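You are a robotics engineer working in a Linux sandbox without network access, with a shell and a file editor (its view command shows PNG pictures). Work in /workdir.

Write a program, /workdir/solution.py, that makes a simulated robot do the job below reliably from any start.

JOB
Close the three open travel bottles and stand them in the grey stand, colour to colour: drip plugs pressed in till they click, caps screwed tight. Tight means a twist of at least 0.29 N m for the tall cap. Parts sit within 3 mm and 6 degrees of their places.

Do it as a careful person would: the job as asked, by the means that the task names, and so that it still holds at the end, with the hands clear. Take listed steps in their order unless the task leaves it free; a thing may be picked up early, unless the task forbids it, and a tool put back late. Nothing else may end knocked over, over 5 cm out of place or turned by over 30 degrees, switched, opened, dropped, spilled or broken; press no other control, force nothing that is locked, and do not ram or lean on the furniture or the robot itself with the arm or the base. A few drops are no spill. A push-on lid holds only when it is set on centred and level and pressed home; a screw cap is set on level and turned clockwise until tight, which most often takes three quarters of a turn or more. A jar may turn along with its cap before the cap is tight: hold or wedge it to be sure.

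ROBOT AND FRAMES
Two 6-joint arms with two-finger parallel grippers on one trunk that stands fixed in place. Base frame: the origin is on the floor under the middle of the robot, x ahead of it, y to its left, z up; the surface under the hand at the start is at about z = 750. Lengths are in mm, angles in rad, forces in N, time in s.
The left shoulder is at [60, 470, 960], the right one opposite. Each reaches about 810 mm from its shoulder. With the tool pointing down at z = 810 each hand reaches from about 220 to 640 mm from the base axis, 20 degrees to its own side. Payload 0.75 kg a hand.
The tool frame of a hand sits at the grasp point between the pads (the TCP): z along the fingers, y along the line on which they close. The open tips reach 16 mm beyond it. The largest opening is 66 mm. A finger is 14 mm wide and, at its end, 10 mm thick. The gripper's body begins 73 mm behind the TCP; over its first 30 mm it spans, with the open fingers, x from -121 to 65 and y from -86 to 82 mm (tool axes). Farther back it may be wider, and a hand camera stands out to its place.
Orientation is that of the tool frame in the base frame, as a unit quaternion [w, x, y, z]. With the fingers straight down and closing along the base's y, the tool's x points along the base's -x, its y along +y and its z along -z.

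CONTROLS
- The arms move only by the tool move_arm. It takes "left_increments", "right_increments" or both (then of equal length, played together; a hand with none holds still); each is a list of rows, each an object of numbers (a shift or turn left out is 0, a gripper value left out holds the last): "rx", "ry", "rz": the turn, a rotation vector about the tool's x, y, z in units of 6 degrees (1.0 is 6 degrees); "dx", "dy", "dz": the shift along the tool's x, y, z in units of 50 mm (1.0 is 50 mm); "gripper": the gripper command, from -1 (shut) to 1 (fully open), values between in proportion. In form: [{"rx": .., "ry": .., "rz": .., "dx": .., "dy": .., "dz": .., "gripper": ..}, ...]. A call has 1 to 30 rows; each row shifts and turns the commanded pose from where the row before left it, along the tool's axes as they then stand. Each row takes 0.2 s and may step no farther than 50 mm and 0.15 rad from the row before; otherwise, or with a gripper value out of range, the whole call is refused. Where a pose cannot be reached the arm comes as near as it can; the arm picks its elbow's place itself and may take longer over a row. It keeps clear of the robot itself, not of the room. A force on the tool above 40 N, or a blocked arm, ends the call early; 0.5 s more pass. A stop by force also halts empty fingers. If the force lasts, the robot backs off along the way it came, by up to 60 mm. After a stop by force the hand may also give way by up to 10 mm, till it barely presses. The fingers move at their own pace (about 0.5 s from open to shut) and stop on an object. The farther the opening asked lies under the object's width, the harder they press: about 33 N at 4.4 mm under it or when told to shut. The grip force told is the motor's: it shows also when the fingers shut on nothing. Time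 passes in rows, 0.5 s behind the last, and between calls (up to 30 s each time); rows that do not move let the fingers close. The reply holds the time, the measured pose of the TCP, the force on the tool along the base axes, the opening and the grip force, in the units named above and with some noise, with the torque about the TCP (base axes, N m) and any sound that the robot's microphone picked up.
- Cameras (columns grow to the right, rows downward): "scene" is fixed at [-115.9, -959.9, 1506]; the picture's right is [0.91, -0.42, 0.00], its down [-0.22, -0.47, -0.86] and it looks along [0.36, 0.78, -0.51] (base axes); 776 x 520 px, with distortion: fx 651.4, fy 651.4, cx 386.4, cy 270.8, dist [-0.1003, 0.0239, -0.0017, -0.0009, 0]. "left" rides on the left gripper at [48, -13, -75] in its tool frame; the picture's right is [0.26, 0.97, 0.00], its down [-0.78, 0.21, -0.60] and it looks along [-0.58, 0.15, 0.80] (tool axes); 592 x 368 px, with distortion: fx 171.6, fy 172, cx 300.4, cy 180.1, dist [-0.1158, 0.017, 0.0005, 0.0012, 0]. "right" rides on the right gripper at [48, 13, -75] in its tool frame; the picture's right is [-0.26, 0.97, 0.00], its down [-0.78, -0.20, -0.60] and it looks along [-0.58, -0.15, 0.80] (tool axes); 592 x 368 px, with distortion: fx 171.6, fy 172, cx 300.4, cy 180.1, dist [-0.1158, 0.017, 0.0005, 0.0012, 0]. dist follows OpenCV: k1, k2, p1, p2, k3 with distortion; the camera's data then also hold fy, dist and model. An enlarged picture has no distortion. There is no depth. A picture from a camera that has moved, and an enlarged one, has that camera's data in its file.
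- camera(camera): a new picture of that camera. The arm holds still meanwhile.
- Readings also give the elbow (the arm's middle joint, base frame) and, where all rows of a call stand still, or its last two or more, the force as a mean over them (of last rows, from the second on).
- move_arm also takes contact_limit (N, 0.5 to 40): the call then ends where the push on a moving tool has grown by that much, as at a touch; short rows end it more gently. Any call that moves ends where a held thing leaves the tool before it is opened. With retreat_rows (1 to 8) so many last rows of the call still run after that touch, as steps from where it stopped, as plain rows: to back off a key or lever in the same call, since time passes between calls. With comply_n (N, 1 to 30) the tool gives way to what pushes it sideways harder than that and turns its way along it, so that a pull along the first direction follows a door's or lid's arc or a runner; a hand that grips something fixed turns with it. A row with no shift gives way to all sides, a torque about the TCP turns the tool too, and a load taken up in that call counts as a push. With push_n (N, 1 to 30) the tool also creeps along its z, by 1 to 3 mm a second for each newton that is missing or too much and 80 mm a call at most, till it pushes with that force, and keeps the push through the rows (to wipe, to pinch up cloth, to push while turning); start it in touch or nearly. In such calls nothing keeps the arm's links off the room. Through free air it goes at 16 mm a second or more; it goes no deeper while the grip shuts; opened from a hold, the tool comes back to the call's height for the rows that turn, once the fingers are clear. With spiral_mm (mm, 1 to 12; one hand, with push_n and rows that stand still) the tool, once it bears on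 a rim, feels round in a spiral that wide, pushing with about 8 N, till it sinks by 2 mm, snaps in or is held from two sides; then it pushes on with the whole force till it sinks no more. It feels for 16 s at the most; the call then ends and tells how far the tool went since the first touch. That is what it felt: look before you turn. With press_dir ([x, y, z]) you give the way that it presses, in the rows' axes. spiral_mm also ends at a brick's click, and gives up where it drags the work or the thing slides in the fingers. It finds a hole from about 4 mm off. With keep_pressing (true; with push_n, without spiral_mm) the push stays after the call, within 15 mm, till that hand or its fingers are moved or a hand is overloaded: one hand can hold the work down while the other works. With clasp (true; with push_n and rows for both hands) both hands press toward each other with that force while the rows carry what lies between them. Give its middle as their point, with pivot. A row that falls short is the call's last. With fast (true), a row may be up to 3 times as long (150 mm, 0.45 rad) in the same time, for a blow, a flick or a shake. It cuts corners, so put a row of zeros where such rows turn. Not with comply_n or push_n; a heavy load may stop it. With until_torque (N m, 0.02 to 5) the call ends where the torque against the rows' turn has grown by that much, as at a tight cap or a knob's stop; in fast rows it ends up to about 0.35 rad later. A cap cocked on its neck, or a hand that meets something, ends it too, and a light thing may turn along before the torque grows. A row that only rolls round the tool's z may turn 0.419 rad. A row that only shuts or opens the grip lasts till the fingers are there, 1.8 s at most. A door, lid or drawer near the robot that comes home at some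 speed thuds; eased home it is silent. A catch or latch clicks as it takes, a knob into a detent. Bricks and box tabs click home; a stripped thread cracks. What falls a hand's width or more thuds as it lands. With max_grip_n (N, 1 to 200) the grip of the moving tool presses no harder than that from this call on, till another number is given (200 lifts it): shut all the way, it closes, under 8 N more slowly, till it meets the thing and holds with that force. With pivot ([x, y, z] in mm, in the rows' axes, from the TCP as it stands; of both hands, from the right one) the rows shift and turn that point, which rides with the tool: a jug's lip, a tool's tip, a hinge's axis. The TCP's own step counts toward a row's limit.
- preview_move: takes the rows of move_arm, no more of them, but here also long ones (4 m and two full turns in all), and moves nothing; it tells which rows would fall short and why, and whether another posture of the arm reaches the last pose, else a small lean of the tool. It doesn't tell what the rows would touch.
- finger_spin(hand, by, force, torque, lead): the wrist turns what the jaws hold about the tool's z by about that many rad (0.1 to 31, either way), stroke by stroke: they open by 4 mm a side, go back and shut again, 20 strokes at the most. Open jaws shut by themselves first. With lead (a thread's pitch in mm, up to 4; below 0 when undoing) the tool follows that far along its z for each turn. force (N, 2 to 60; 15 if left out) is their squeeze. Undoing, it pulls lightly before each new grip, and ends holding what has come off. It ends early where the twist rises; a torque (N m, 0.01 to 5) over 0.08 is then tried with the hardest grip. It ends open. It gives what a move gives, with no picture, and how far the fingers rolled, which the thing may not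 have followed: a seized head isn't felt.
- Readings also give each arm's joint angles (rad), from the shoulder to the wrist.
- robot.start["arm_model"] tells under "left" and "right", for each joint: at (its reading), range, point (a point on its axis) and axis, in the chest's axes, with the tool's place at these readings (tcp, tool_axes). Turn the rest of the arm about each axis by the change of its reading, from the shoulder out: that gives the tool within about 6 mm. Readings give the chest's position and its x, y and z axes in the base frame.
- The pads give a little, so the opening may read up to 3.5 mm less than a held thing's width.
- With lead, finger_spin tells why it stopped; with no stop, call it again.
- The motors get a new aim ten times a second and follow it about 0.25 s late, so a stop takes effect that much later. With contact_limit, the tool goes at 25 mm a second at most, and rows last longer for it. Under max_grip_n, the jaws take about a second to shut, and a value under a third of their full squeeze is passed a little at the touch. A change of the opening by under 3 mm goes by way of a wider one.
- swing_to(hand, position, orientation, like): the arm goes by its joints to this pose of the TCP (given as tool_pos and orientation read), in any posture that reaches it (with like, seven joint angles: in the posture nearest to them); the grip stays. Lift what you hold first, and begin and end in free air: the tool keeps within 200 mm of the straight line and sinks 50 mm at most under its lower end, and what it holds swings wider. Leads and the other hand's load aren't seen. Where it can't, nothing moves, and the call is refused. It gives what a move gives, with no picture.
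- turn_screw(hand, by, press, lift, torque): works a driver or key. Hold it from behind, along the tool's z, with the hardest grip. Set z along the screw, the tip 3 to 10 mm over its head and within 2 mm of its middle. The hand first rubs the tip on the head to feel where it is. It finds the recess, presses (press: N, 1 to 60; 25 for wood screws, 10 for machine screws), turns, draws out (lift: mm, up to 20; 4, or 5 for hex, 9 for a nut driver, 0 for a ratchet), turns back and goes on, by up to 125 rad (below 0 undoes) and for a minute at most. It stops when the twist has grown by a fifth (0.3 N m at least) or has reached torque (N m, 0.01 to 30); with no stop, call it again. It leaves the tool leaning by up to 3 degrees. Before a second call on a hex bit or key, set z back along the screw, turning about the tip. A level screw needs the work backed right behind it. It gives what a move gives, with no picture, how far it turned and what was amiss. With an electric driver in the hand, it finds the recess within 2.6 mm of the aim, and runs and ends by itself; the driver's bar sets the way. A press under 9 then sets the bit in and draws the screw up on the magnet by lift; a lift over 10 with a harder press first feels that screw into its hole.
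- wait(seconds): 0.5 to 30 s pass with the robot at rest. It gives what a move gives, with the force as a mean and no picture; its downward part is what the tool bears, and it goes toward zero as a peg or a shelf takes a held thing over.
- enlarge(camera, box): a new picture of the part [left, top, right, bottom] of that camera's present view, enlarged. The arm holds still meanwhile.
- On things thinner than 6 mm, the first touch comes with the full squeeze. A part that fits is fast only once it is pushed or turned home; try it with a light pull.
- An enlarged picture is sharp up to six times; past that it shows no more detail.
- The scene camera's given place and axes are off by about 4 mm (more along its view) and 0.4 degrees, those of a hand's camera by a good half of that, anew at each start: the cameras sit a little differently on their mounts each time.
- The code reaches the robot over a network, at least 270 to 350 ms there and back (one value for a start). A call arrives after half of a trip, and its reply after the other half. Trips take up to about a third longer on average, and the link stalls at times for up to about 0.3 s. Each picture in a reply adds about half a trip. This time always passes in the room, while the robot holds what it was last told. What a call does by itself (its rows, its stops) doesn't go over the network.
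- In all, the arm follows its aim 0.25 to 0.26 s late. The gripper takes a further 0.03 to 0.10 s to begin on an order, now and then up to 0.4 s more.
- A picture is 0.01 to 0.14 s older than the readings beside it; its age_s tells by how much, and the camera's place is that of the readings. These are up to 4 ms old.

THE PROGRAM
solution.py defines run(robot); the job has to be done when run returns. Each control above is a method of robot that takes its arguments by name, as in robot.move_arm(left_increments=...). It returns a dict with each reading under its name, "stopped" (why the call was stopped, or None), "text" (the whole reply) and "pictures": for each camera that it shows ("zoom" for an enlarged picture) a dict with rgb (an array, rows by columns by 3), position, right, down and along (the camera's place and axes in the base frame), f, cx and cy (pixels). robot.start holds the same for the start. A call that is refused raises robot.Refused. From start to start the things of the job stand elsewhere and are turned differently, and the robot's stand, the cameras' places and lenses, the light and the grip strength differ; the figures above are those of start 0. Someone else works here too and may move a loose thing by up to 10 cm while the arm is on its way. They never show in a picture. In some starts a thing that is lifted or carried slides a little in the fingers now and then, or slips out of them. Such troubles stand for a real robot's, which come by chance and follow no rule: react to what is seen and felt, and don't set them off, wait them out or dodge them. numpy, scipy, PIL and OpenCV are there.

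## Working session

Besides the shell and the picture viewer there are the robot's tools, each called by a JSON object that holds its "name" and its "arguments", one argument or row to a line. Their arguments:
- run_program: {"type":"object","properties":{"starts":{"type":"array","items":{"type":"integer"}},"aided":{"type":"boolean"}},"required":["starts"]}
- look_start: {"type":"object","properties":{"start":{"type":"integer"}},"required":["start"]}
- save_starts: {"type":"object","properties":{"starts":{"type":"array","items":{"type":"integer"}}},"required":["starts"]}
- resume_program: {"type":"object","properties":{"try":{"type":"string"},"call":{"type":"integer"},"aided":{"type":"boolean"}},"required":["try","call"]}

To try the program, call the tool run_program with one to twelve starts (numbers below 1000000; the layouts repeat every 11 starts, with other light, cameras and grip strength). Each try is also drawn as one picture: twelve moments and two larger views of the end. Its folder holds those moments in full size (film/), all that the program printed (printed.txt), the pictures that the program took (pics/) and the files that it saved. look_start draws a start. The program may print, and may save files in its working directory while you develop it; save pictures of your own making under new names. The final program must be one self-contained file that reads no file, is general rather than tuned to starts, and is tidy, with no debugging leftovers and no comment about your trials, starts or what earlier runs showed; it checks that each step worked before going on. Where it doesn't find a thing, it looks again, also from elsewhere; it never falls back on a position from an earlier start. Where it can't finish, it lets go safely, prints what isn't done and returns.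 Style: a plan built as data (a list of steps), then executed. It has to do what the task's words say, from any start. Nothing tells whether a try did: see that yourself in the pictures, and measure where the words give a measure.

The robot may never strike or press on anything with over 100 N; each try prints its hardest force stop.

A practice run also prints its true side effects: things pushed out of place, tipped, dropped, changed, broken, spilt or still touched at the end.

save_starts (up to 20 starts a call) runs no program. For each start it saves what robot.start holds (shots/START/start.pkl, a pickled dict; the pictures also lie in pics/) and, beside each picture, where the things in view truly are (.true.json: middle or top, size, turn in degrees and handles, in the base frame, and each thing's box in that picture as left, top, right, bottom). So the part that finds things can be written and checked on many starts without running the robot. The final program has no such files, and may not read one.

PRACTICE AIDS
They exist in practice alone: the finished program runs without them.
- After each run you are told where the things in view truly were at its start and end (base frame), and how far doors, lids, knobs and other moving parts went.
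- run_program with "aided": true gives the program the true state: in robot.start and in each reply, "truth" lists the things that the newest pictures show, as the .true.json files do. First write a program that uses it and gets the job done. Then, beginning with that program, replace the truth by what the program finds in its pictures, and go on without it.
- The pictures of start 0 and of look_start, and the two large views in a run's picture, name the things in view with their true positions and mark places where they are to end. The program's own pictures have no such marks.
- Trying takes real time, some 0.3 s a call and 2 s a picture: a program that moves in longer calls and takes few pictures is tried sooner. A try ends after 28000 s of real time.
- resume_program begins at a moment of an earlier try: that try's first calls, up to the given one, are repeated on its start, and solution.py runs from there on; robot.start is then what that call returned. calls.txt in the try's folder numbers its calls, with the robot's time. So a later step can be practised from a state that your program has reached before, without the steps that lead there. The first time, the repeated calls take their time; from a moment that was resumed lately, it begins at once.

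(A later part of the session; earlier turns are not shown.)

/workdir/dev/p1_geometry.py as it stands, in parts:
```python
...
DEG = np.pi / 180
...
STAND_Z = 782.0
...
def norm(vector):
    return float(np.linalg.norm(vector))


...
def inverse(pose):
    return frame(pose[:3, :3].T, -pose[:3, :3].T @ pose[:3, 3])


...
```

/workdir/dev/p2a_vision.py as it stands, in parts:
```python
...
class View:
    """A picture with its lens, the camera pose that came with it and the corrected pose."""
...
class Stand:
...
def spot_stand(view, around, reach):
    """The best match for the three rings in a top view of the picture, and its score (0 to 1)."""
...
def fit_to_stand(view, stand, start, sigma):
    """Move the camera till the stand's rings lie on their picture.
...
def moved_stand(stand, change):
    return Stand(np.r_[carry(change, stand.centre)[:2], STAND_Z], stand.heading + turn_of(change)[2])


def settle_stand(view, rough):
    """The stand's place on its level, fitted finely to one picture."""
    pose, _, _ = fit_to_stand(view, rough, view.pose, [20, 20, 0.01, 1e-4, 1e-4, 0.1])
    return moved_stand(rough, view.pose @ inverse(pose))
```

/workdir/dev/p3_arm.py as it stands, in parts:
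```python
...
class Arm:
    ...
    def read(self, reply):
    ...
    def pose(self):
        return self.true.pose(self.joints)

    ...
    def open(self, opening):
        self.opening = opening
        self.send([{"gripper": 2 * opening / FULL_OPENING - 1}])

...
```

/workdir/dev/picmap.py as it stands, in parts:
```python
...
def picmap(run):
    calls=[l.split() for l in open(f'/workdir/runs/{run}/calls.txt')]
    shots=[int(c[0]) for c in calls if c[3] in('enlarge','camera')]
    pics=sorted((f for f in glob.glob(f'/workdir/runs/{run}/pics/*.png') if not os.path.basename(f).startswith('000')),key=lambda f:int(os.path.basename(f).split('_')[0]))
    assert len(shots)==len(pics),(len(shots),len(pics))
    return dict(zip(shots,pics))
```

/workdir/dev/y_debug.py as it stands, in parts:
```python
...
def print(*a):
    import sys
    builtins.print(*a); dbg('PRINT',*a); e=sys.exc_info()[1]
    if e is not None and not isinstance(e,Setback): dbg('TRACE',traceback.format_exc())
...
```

View /workdir/runs/038_start261/film.png

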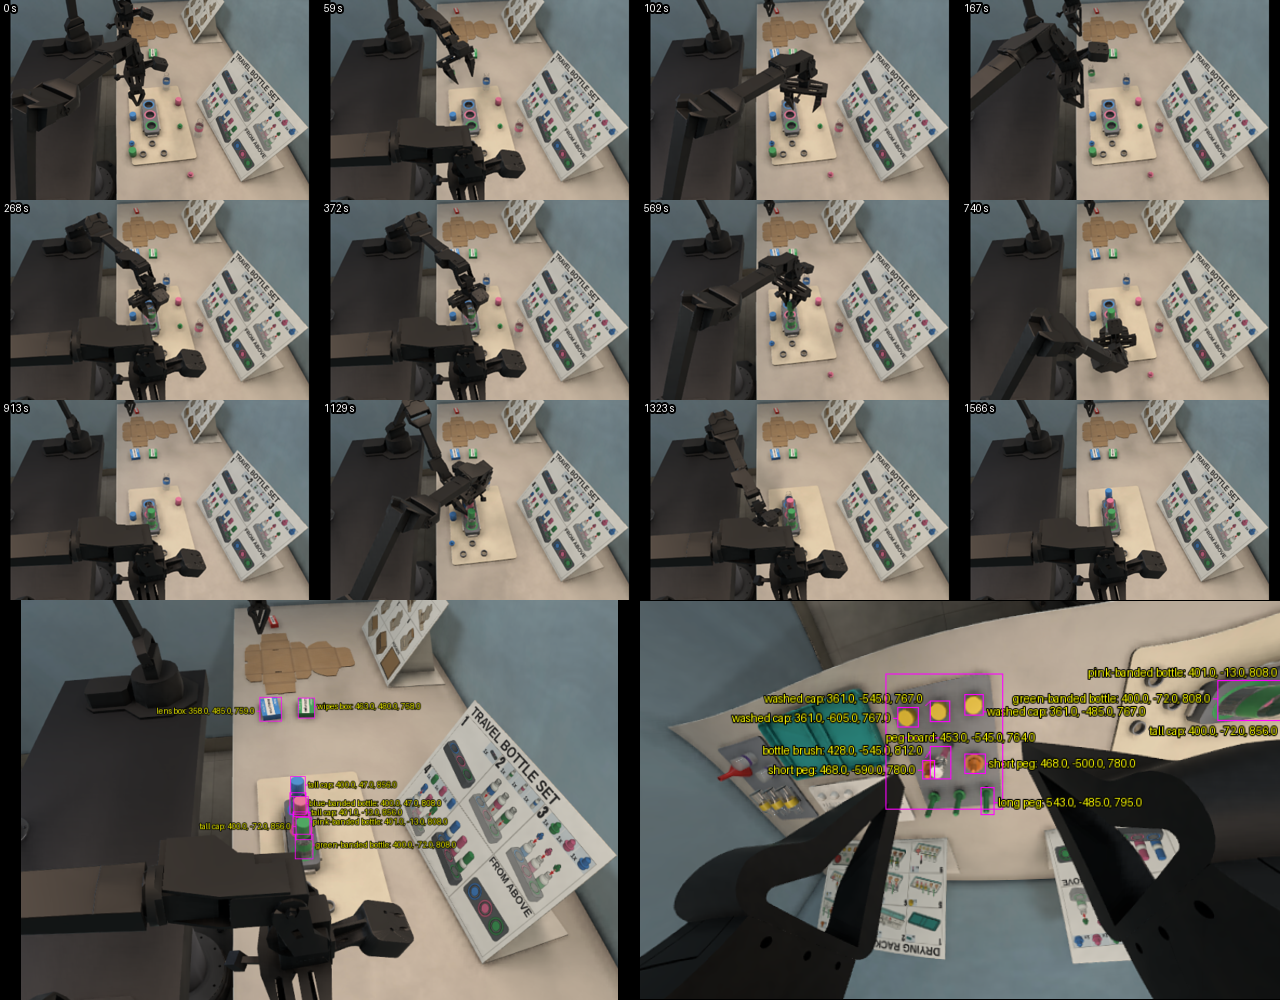

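View /workdir/runs/038_start260/film.png

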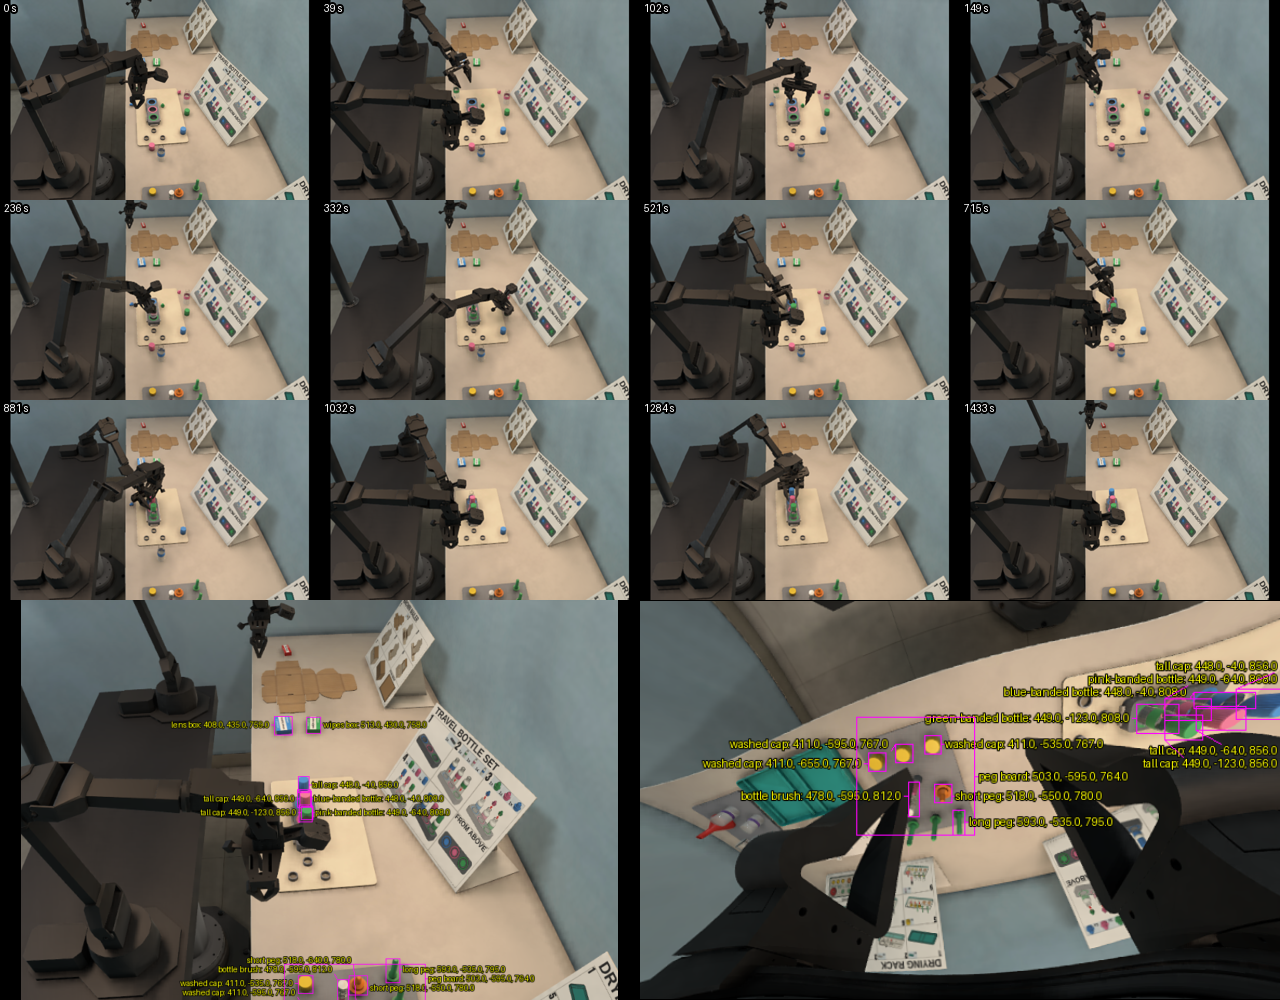

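```bash
cd /workdir/runs/038_start261; ls; ls film; cat printed.txt; grep -n "left the tool" calls.txt | head; head -5 calls.txt; ls pics | wc -l; cat /workdir/dev/picmap.py /workdir/dev/g1.py
```

```text
calls.txt
film
film.png
pics
printed.txt
solution.py
00_0s.png
01_59s.png
02_102s.png
03_167s.png
04_268s.png
05_372s.png
06_569s.png
07_740s.png
08_913s.png
09_1129s.png
10_1323s.png
11_1566s.png
Setback while trying to stand the green bottle in its hole: the green bottle has slid in the fingers
Setback while trying to press the pink drip plug in till it clicks: the pink plug is not where it was
Setback while trying to press the pink drip plug in till it clicks: the right arm was stopped: stopped in row 12 (right hand): the held thing left the tool; the commanded pose is now the measured one
All three bottles are closed and stand in their holes.
1 2.0 s swing_to
2 4.0 s swing_to
3 4.3 s enlarge
4 6.4 s move_arm
5 11.6 s move_arm
450
import sys,glob,os
def picmap(run):
    calls=[l.split() for l in open(f'/workdir/runs/{run}/calls.txt')]
    shots=[int(c[0]) for c in calls if c[3] in('enlarge','camera')]
    pics=sorted((f for f in glob.glob(f'/workdir/runs/{run}/pics/*.png') if not os.path.basename(f).startswith('000')),key=lambda f:int(os.path.basename(f).split('_')[0]))
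    assert len(shots)==len(pics),(len(shots),len(pics))
    return dict(zip(shots,pics))
from off import *
run=sys.argv[1]; ims=[]
for c in sys.argv[2:]:
    f=sorted(glob.glob(f'/workdir/runs/{run}/pics/{int(c):03d}_*.png'))[0]
    im=fitsize(bright(np.array(Image.open(f).convert('RGB')),.7)); cv2.putText(im,c,(5,22),0,0.8,(255,255,0),2); ims.append(im)
sheet(ims,2)
```

```bash
cd /workdir/dev; cat off.py; ls ../runs/038_start262/pics | tail -12; ls ../runs/038_start262/pics | head; python - <<'E'
from PIL import Image
print(Image.open('/workdir/runs/038_start262/film/00_0s.png').size)
E
grep -l "ends.pkl" *.py; grep -n -i "stand" y_debug.py | head -20; ls ../shots | head -30
```

```text
import glob,pickle,json,time,sys
for _f in sorted(glob.glob('/workdir/dev/p[0-9]*.py')): exec(compile(open(_f).read(),_f,'exec'))
from PIL import Image
np.set_printoptions(suppress=True,precision=2,linewidth=200)
def mkview(d):
    T=d['told']; pic=dict(rgb=d['rgb'],f=d['focal'][0],fy=d['focal'][1],cx=d['middle'][0],cy=d['middle'][1],dist=d['dist'],position=T[:3,3],right=T[:3,0],down=T[:3,1],along=T[:3,2])
    v=View(pic); v.pose=d['pose']; v.tool=d['tool']; v.raw=d['rgb']; v.d=d; return v
def loadlog(run): return pickle.load(open(f'/workdir/runs/{run}/log.pkl','rb'))
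def sheet(ims,cols,scale=1.0,out='/workdir/pics/a.png'):
    w=max(i.shape[1] for i in ims);h=max(i.shape[0] for i in ims); rows=(len(ims)+cols-1)//cols
    W=np.zeros((h*rows,w*cols,3),np.uint8)
    for k,i in enumerate(ims): W[h*(k//cols):h*(k//cols)+i.shape[0],w*(k%cols):w*(k%cols)+i.shape[1]]=i
    if scale!=1: W=cv2.resize(W,None,fx=scale,fy=scale,interpolation=cv2.INTER_AREA)
    Image.fromarray(W).save(out)
def dots(im,px,col=(255,255,0),r=1):
    for p in np.reshape(px,(-1,2)):
        if np.isfinite(p).all() and abs(p).max()<5000: cv2.circle(im,(int(p[0]*8),int(p[1]*8)),int(r*8),col,-1,cv2.LINE_AA,3)
def bright(im,g=0.55): return (255*(im/255.)**g).astype(np.uint8)
def unpack(d):
    d=dict(d); d['rgb']=cv2.imdecode(d['jpg'],1); return mkview(d)
def unpacks(ss): return [Sight(unpack(s['view']),s['covers'],s['drift']) for s in ss]
def draw(view,part,im=None,col=(255,255,0)):
    im=bright(view.raw,.75).copy() if im is None else im
    px=band_outline(view,part)[1] if part.kind=='bottle' else outline(view,[carry(part.pose,s) for s in solids_of(part.kind)])[1]
    if part.kind=='bottle': dots(im,view.project(carry(part.pose,circle(24)*MOUTH[1]+UP*MOUTH[0])),(255,0,0))
    dots(im,px,col); return im
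def fitsize(im,w=592): return cv2.resize(im,(w,int(im.shape[0]*w/im.shape[1])),interpolation=cv2.INTER_AREA)
857_zoom.json
857_zoom.png
859_zoom.json
859_zoom.png
923_zoom.json
923_zoom.png
933_left.json
933_left.png
934_right.json
934_right.png
935_scene.json
935_scene.png
000_left.json
000_left.png
000_right.json
000_right.png
000_scene.json
000_scene.png
003_zoom.json
003_zoom.png
004_left.json
004_left.png
(640, 400)
i3.py
i4.py
i5.py
37:    t=[t for t in G['robot'].truth if t['name']=='bottle stand']
38:    if t and 'stand' not in G: G['stand']=np.array(t[0]['centre'][:2]+[STAND_Z],float)
39:    if 'stand' not in G or G.get('job') is None or G['job'].room is None: return p
40:    return G['stand']+rot_z(np.pi/2)@G['job'].room.stand.local(p)
57:    o=old(self); LOG.append(dict(tag='overview',sights=packs([s for s,a in o]),stand=(self.room.stand.centre,self.room.stand.heading),parts=[pk(p) for p in self.room.parts.values()])); return o
82:    s=old(self,arm,*a); dbg('  seat',s.foot,'stand',self.room.stand.centre[:2],round(self.room.stand.heading/DEG,1)); return s
0
1
10
11
12
13
14
15
16
17
18
19
2
3
4
5
6
7
8
9
```

```bash
cd /workdir/dev; cat > t_shift.py <<'E'
from off import *
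import os,re
def load(f):
    d=json.load(open(f.replace('.png','.json'))); d['rgb']=np.array(Image.open(f).convert('RGB')); return View(d)
truth={260:((448,-61),(448,-4),(449,-64),(449,-123)),261:((398,-11),(400,47),(401,-13),(400,-72)),262:((398,39),(402,103),(401,43),(401,-16)),
263:((398,139),(402,201),(401,142),(402,82)),264:((348,-11),(350,45),(350,-14),(351,-75)),265:((398,-111),(399,-53),(399,-113),(400,-172)),
266:((398,-61),(399,-5),(400,-65),(400,-125)),267:((398,-61),(401,-5),(401,-64),(401,-124)),268:((448,-111),(449,-54),(450,-114),(449,-174)),
269:((398,89),(402,152),(401,93),(401,33)),270:((398,139),(402,202),(402,143),(402,83)),271:((448,-61),(450,-4),(450,-64),(451,-124))}
ims=[]
for s,(c,*b) in truth.items():
    d=f'/workdir/runs/038_start{s}/pics/'
    fs=sorted(glob.glob(d+'*.png'),key=lambda f:int(os.path.basename(f).split('_')[0]))
    vs=[(f,json.load(open(f.replace('.png','.json')))) for f in fs]
    sc=[f for f,j in vs if j['position'][1]<-800]
    st=Stand(np.r_[c,STAND_Z].astype(float),np.pi/2)
    v0=load(sc[1]); seen,score=spot_stand(v0,st.centre,60); s0=settle_stand(v0,seen)
    first=[]
    for f in sc[:5]:
        v=load(f); pose,_,sh=fit_to_stand(v,s0,v.pose,[20,20,0.01,1e-4,1e-4,0.1]); first.append((sh,os.path.basename(f),moved_stand(s0,v.pose@inverse(pose))))
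    sh0,f0,s0=max(first,key=lambda t:t[0])
    v=load(sc[-1]); pose,_,sh=fit_to_stand(v,s0,v.pose,[20,20,0.01,1e-4,1e-4,0.1]); s1=moved_stand(s0,v.pose@inverse(pose))
    off=np.array(b)-(np.array(c)+[[0,60],[0,0],[0,-60]])
    print(s,f0,round(sh0,2),os.path.basename(sc[-1]),round(sh,2),'stand shift',(s1.centre-s0.centre)[:2],'turn',round((s1.heading-s0.heading)/DEG,1),'bottle off',off.tolist())
E
python t_shift.py; cat ../shots/0/pics/000_scene.true.json | head -60
```

```text
260 089_zoom.png 0.76 939_zoom.png 0.47 stand shift [ 0.59 -1.25] turn -0.0 bottle off [[0, -3], [1, -3], [1, -2]]
{"time_s": 0.0, "things": [{"name": "blue-banded bottle", "centre": [559.0, -31.0, 796.0], "size": [35.0, 35.0, 92.0], "yaw": 63.0, "tilt": 0, "foot_top_z": [750.0, 842.0], "box": [484, 261, 505, 307]}, {"name": "pink-banded bottle", "centre": [459.0, 182.0, 802.0], "size": [35.0, 35.0, 92.0], "yaw": 126.0, "tilt": 0, "foot_top_z": [756.0, 848.0], "box": [398, 225, 414, 266]}, {"name": "green-banded bottle", "centre": [384.0, 176.0, 802.0], "size": [35.0, 35.0, 92.0], "yaw": 137.0, "tilt": 0, "foot_top_z": [756.0, 848.0], "box": [368, 232, 384, 275]}, {"name": "drip plug", "centre": [404.0, -187.0, 768.0], "size": [22.0, 22.0, 23.0], "yaw": 160.0, "tilt": 6, "foot_top_z": [755.0, 782.0], "box": [462, 351, 475, 365]}, {"name": "tall cap", "centre": [284.0, 272.0, 766.0], "size": [29.0, 29.0, 33.0], "yaw": -178.0, "tilt": 0, "foot_top_z": [750.0, 783.0], "box": [312, 249, 322, 267]}, {"name": "drip plug", "centre": [480.0, -15.0, 767.0], "size": [22.0, 22.0, 23.0], "yaw": 162.0, "tilt": 0, "foot_top_z": [756.0, 779.0], "box": [451, 294, 463, 307]}, {"name": "tall cap", "centre": [434.0, -137.0, 772.0], "size": [29.0, 29.0, 33.0], "yaw": 139.0, "tilt": 0, "foot_top_z": [756.0, 789.0],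 "box": [460, 325, 477, 348]}, {"name": "drip plug", "centre": [449.0, 99.0, 767.0], "size": [22.0, 22.0, 23.0], "yaw": -168.0, "tilt": 0, "foot_top_z": [756.0, 779.0], "box": [413, 272, 423, 284]}, {"name": "tall cap", "centre": [318.0, -265.0, 764.0], "size": [29.0, 29.0, 33.0], "yaw": -2.0, "tilt": 90, "foot_top_z": [747.0, 781.0], "box": [436, 386, 460, 412]}, {"name": "bottle stand", "centre": [348.0, -11.0, 769.0], "size": [190.0, 62.0, 26.0], "yaw": -90.0, "tilt": 0, "foot_top_z": [756.0, 782.0], "box": [366, 283, 433, 349]}, {"name": "bottle board", "centre": [383.0, -21.0, 758.0], "size": [420.0, 250.0, 16.0], "yaw": -90.0, "tilt": 0, "foot_top_z": [750.0, 766.0], "box": [364, 259, 527, 402]}]}Traceback (most recent call last):
  File "/workdir/dev/t_shift.py", line 16, in <module>
    v0=load(sc[1]); seen,score=spot_stand(v0,st.centre,60); s0=settle_stand(v0,seen)
            ~~^^^
IndexError: list index out of range
```

```bash
cd /workdir/dev; python - <<'E'
s=open('t_shift.py').read()
s=s.replace("sc=[f for f,j in vs if j['position'][1]<-800]","P=np.array(json.load(open(d+'000_scene.json'))['position']); sc=[f for f,j in vs if norm(j['position']-P)<5]")
open('t_shift.py','w').write(s)
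E
python t_shift.py
```

```text
260 089_zoom.png 0.76 939_zoom.png 0.47 stand shift [ 0.59 -1.25] turn -0.0 bottle off [[0, -3], [1, -3], [1, -2]]
261 003_zoom.png 0.82 1089_zoom.png 0.39 stand shift [ 2.09 -1.54] turn -0.2 bottle off [[2, -2], [3, -2], [2, -1]]
262 000_scene.png 0.0 935_scene.png 0.0 stand shift [0. 0.] turn 0.0 bottle off [[4, 4], [3, 4], [3, 5]]
263 084_zoom.png 0.99 841_scene.png 0.53 stand shift [3.73 1.78] turn 0.0 bottle off [[4, 2], [3, 3], [4, 3]]
264 003_zoom.png 0.85 789_zoom.png 0.67 stand shift [ 2.57 -3.3 ] turn 0.2 bottle off [[2, -4], [2, -3], [3, -4]]
265 003_zoom.png 0.89 838_scene.png 0.44 stand shift [ 0.99 -0.94] turn 0.2 bottle off [[1, -2], [1, -2], [2, -1]]
266 086_zoom.png 1.0 854_zoom.png 0.69 stand shift [ 1.78 -3.06] turn 0.1 bottle off [[1, -4], [2, -4], [2, -4]]
267 003_zoom.png 0.66 955_zoom.png 0.4 stand shift [ 2.7  -3.18] turn -0.0 bottle off [[3, -4], [3, -3], [3, -3]]
268 089_zoom.png 1.0 873_zoom.png 0.47 stand shift [ 1.21 -1.91] turn 0.0 bottle off [[1, -3], [2, -3], [1, -3]]
269 088_zoom.png 0.85 791_zoom.png 0.49 stand shift [3.51 2.35] turn 0.0 bottle off [[4, 3], [3, 4], [3, 4]]
270 085_zoom.png 0.96 869_zoom.png 0.49 stand shift [3.66 5.04] turn 0.2 bottle off [[4, 3], [4, 4], [4, 4]]
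271 087_zoom.png 0.33 835_zoom.png 0.25 stand shift [ 2.23 -1.35] turn 0.1 bottle off [[2, -3], [2, -3], [3, -3]]
```

```bash
cd /workdir/runs; grep -h -i "twist\|screw" 037_start240/debug.txt | tail -12; grep -n "screw\|moment" ../dev/y_debug.py | head; cd ../dev; python - <<'E'
from picmap import picmap
import os
for run in ['038_start261','038_start267']:
    m=picmap(run); calls=[l.split() for l in open(f'/workdir/runs/{run}/calls.txt')]
    w=[c for c in calls if c[3]=='wait']
    print(run,[(c[0],c[1]) for c in w])
    for c in w[::2]:
        n=int(c[0]); print(n,[(k,os.path.basename(f)) for k,f in m.items() if n-22<k<n+22])
E
```

```text
[226 391] STEP screw the blue cap tight
[229 391] PLAN screwing the blue bottle right g74 h0.0 lean 74 hd 60 c 0.0+0.1 to [397.8  91.2 843.2] g20 sweep 90 []
[229 391]   go  screw
[301 513]    screw -> 472
[496 842] STEP screw the pink cap tight
[499 842] PLAN screwing the pink bottle right g74 h0.0 lean 74 hd 60 c 0.0+0.1 to [399.3  32.2 843.1] g10 sweep 60 []
[499 842]   go  screw
[584 978]    screw -> 457
[709 1177] STEP screw the green cap tight
[712 1177] PLAN screwing the green bottle right g74 h0.0 lean 74 hd 120 c 0.7+0.1 to [400.  -27.4 843.3] g20 sweep 90 []
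[712 1177]   go  screw
[776 1282]    screw -> 442
89:        if G.get('verbose'): dbg(f'      go {self.side[0]} n{len(path)} z {self.pose[2,3]:.1f} e {e[:3]} {e[3:]/DEG} F {self.force}'+(f' push {push} M {self.moment[2]:.2f} other {r[o+"_moment"][2]:.2f} Fo {r[o+"_wrist_force"]}' if push else ''))
93:for _n in ('close_in','line_up','sink','press','screw','let_go','put_down'):
99:            if _n=='screw': dbg('   screw ->',round(r/DEG))
103:for _n in ('toward_seat','aside','screwing'):
038_start261 [('135', '230.9'), ('136', '232.2'), ('558', '852.3'), ('559', '853.5'), ('586', '900.8'), ('587', '902.1'), ('1027', '1556.9'), ('1028', '1558.2')]
135 [(114, '138_zoom.png'), (115, '139_zoom.png'), (116, '141_zoom.png'), (117, '142_zoom.png'), (118, '143_left.png'), (119, '144_right.png'), (120, '145_zoom.png'), (124, '150_zoom.png'), (126, '152_zoom.png'), (131, '158_zoom.png'), (142, '170_left.png'), (143, '171_right.png'), (144, '172_zoom.png'), (146, '174_zoom.png'), (148, '177_zoom.png'), (155, '184_zoom.png')]
558 [(548, '599_zoom.png'), (549, '600_left.png'), (550, '601_right.png'), (551, '602_zoom.png'), (557, '608_zoom.png'), (565, '617_left.png'), (566, '618_right.png'), (567, '619_zoom.png'), (568, '620_zoom.png'), (569, '621_zoom.png'), (570, '622_zoom.png'), (571, '623_left.png'), (572, '624_right.png'), (573, '625_zoom.png'), (577, '629_zoom.png')]
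586 [(565, '617_left.png'), (566, '618_right.png'), (567, '619_zoom.png'), (568, '620_zoom.png'), (569, '621_zoom.png'), (570, '622_zoom.png'), (571, '623_left.png'), (572, '624_right.png'), (573, '625_zoom.png'), (577, '629_zoom.png'), (580, '632_zoom.png'), (595, '648_left.png'), (596, '649_right.png'), (597, '650_zoom.png'), (598, '651_zoom.png'), (599, '652_zoom.png'), (600, '653_zoom.png'), (601, '654_left.png'), (602, '655_right.png'), (603, '656_zoom.png'), (607, '660_zoom.png')]
1027 [(1018, '1080_zoom.png'), (1024, '1087_left.png'), (1025, '1088_right.png'), (1026, '1089_zoom.png')]
038_start267 [('676', '1112.2'), ('677', '1113.5'), ('896', '1456.2'), ('897', '1457.6')]
676 [(668, '723_zoom.png'), (669, '724_left.png'), (670, '725_right.png'), (671, '726_zoom.png'), (675, '730_zoom.png'), (683, '738_left.png'), (684, '739_right.png'), (685, '740_zoom.png'), (686, '741_zoom.png'), (687, '742_zoom.png'), (688, '743_zoom.png'), (691, '746_left.png'), (692, '747_right.png'), (693, '748_zoom.png'), (694, '749_zoom.png'), (695, '750_zoom.png'), (696, '751_zoom.png'), (697, '752_zoom.png')]
896 [(883, '943_zoom.png'), (893, '953_left.png'), (894, '954_right.png'), (895, '955_zoom.png')]
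```

```bash
cd /workdir/dev; python g1.py 038_start261 602 608 619 632 650 660; sed -n 575,590p ../runs/038_start261/calls.txt
```

```text
575 884.3 s move_arm
576 885.5 s move_arm
577 885.9 s enlarge
578 887.5 s move_arm
579 889.3 s move_arm
580 889.6 s enlarge
581 891.2 s move_arm
582 892.7 s move_arm
583 894.1 s move_arm
584 896.1 s move_arm
585 899.5 s move_arm
586 900.8 s wait
587 902.1 s wait
588 903.3 s move_arm
589 904.3 s swing_to
590 906.9 s move_arm
```

View /workdir/pics/a.png

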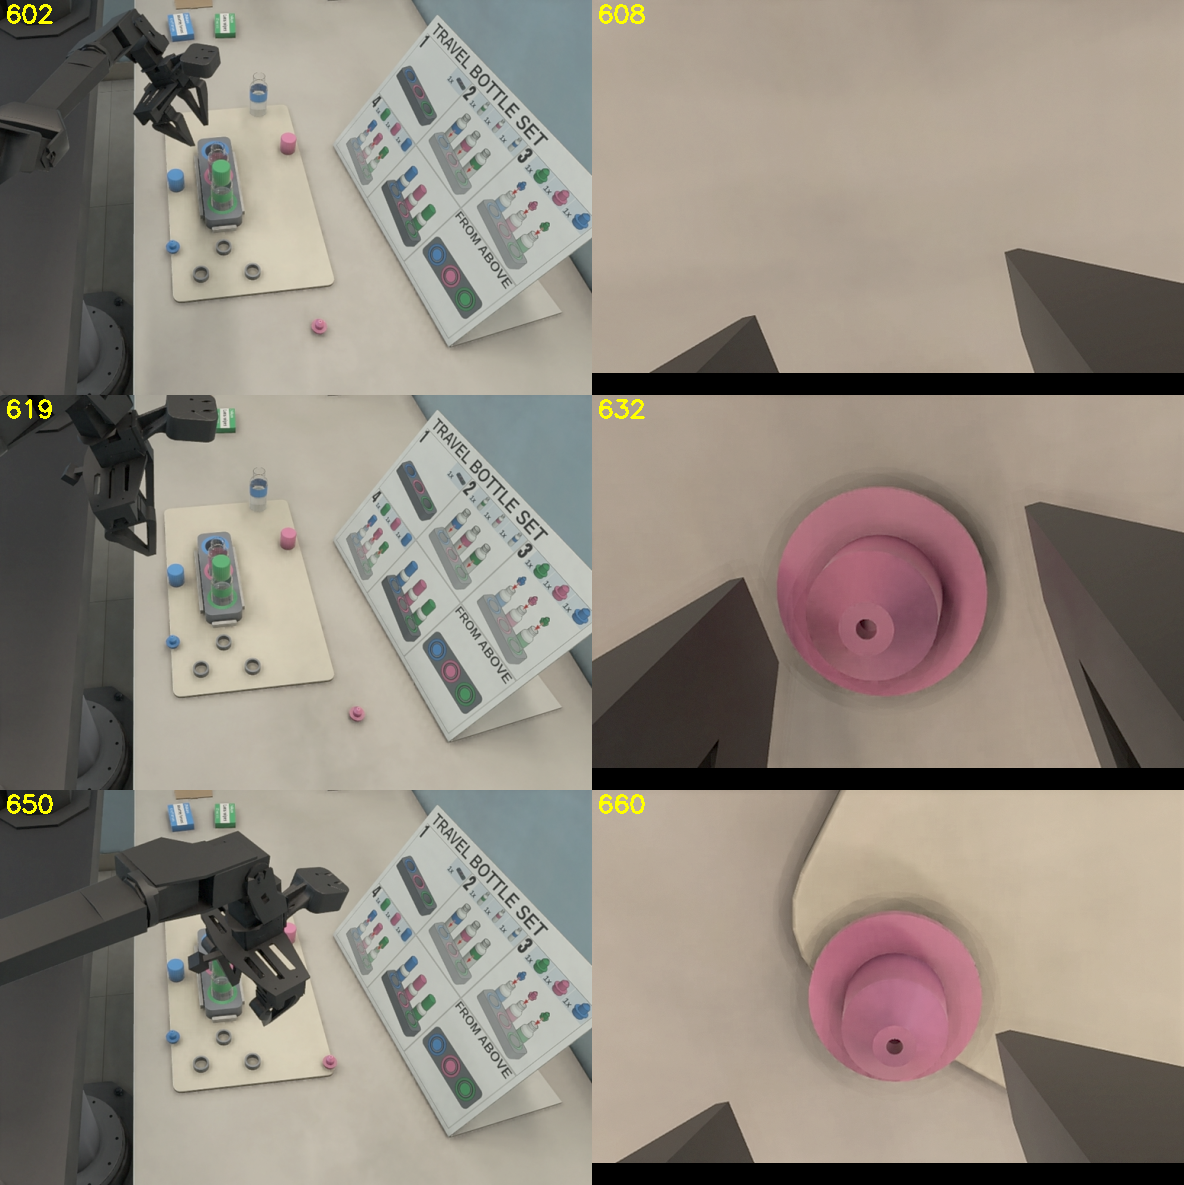

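```bash
cd /workdir/dev; cat > t_shift2.py <<'E'
from off import *
import os
def load(f):
    d=json.load(open(f.replace('.png','.json'))); d['rgb']=np.array(Image.open(f).convert('RGB')); return View(d)
d='/workdir/runs/038_start262/pics/'
fs=sorted(glob.glob(d+'*.png'),key=lambda f:int(os.path.basename(f).split('_')[0]))
P=np.array(json.load(open(d+'000_scene.json'))['position'])
sc=[f for f in fs if norm(json.load(open(f.replace('.png','.json')))['position']-P)<5]
ref=None
for f in sc:
    v=load(f)
    if ref is None:
        seen,score=spot_stand(v,np.array([398.,39,STAND_Z]),60)
        if score<0.5: continue
        ref=settle_stand(v,seen)
    pose,_,sh=fit_to_stand(v,ref,v.pose,[20,20,0.01,1e-4,1e-4,0.1]); s=moved_stand(ref,v.pose@inverse(pose))
    if sh>0.3: print(os.path.basename(f),round(sh,2),(s.centre-ref.centre)[:2])
E
python t_shift2.py; cmp ../solution.py ../runs/038_start271/solution.py && echo same; grep -n "open(\"\|open('\|pickle\|truth\|dbg" ../solution.py
```

```text
000_scene.png 0.42 [-0. -0.]
087_zoom.png 1.0 [ 0.45 -0.04]
090_scene.png 0.43 [0.02 0.01]
093_zoom.png 0.51 [0.65 0.29]
099_zoom.png 0.78 [0.54 0.06]
137_scene.png 0.42 [-0.01  0.  ]
140_zoom.png 0.77 [ 0.52 -0.04]
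143_scene.png 0.42 [0.01 0.02]
537_scene.png 0.44 [1.53 1.49]
603_scene.png 0.47 [1.58 1.52]
841_scene.png 0.44 [2.95 3.95]
935_scene.png 0.45 [3.39 4.88]
same
```

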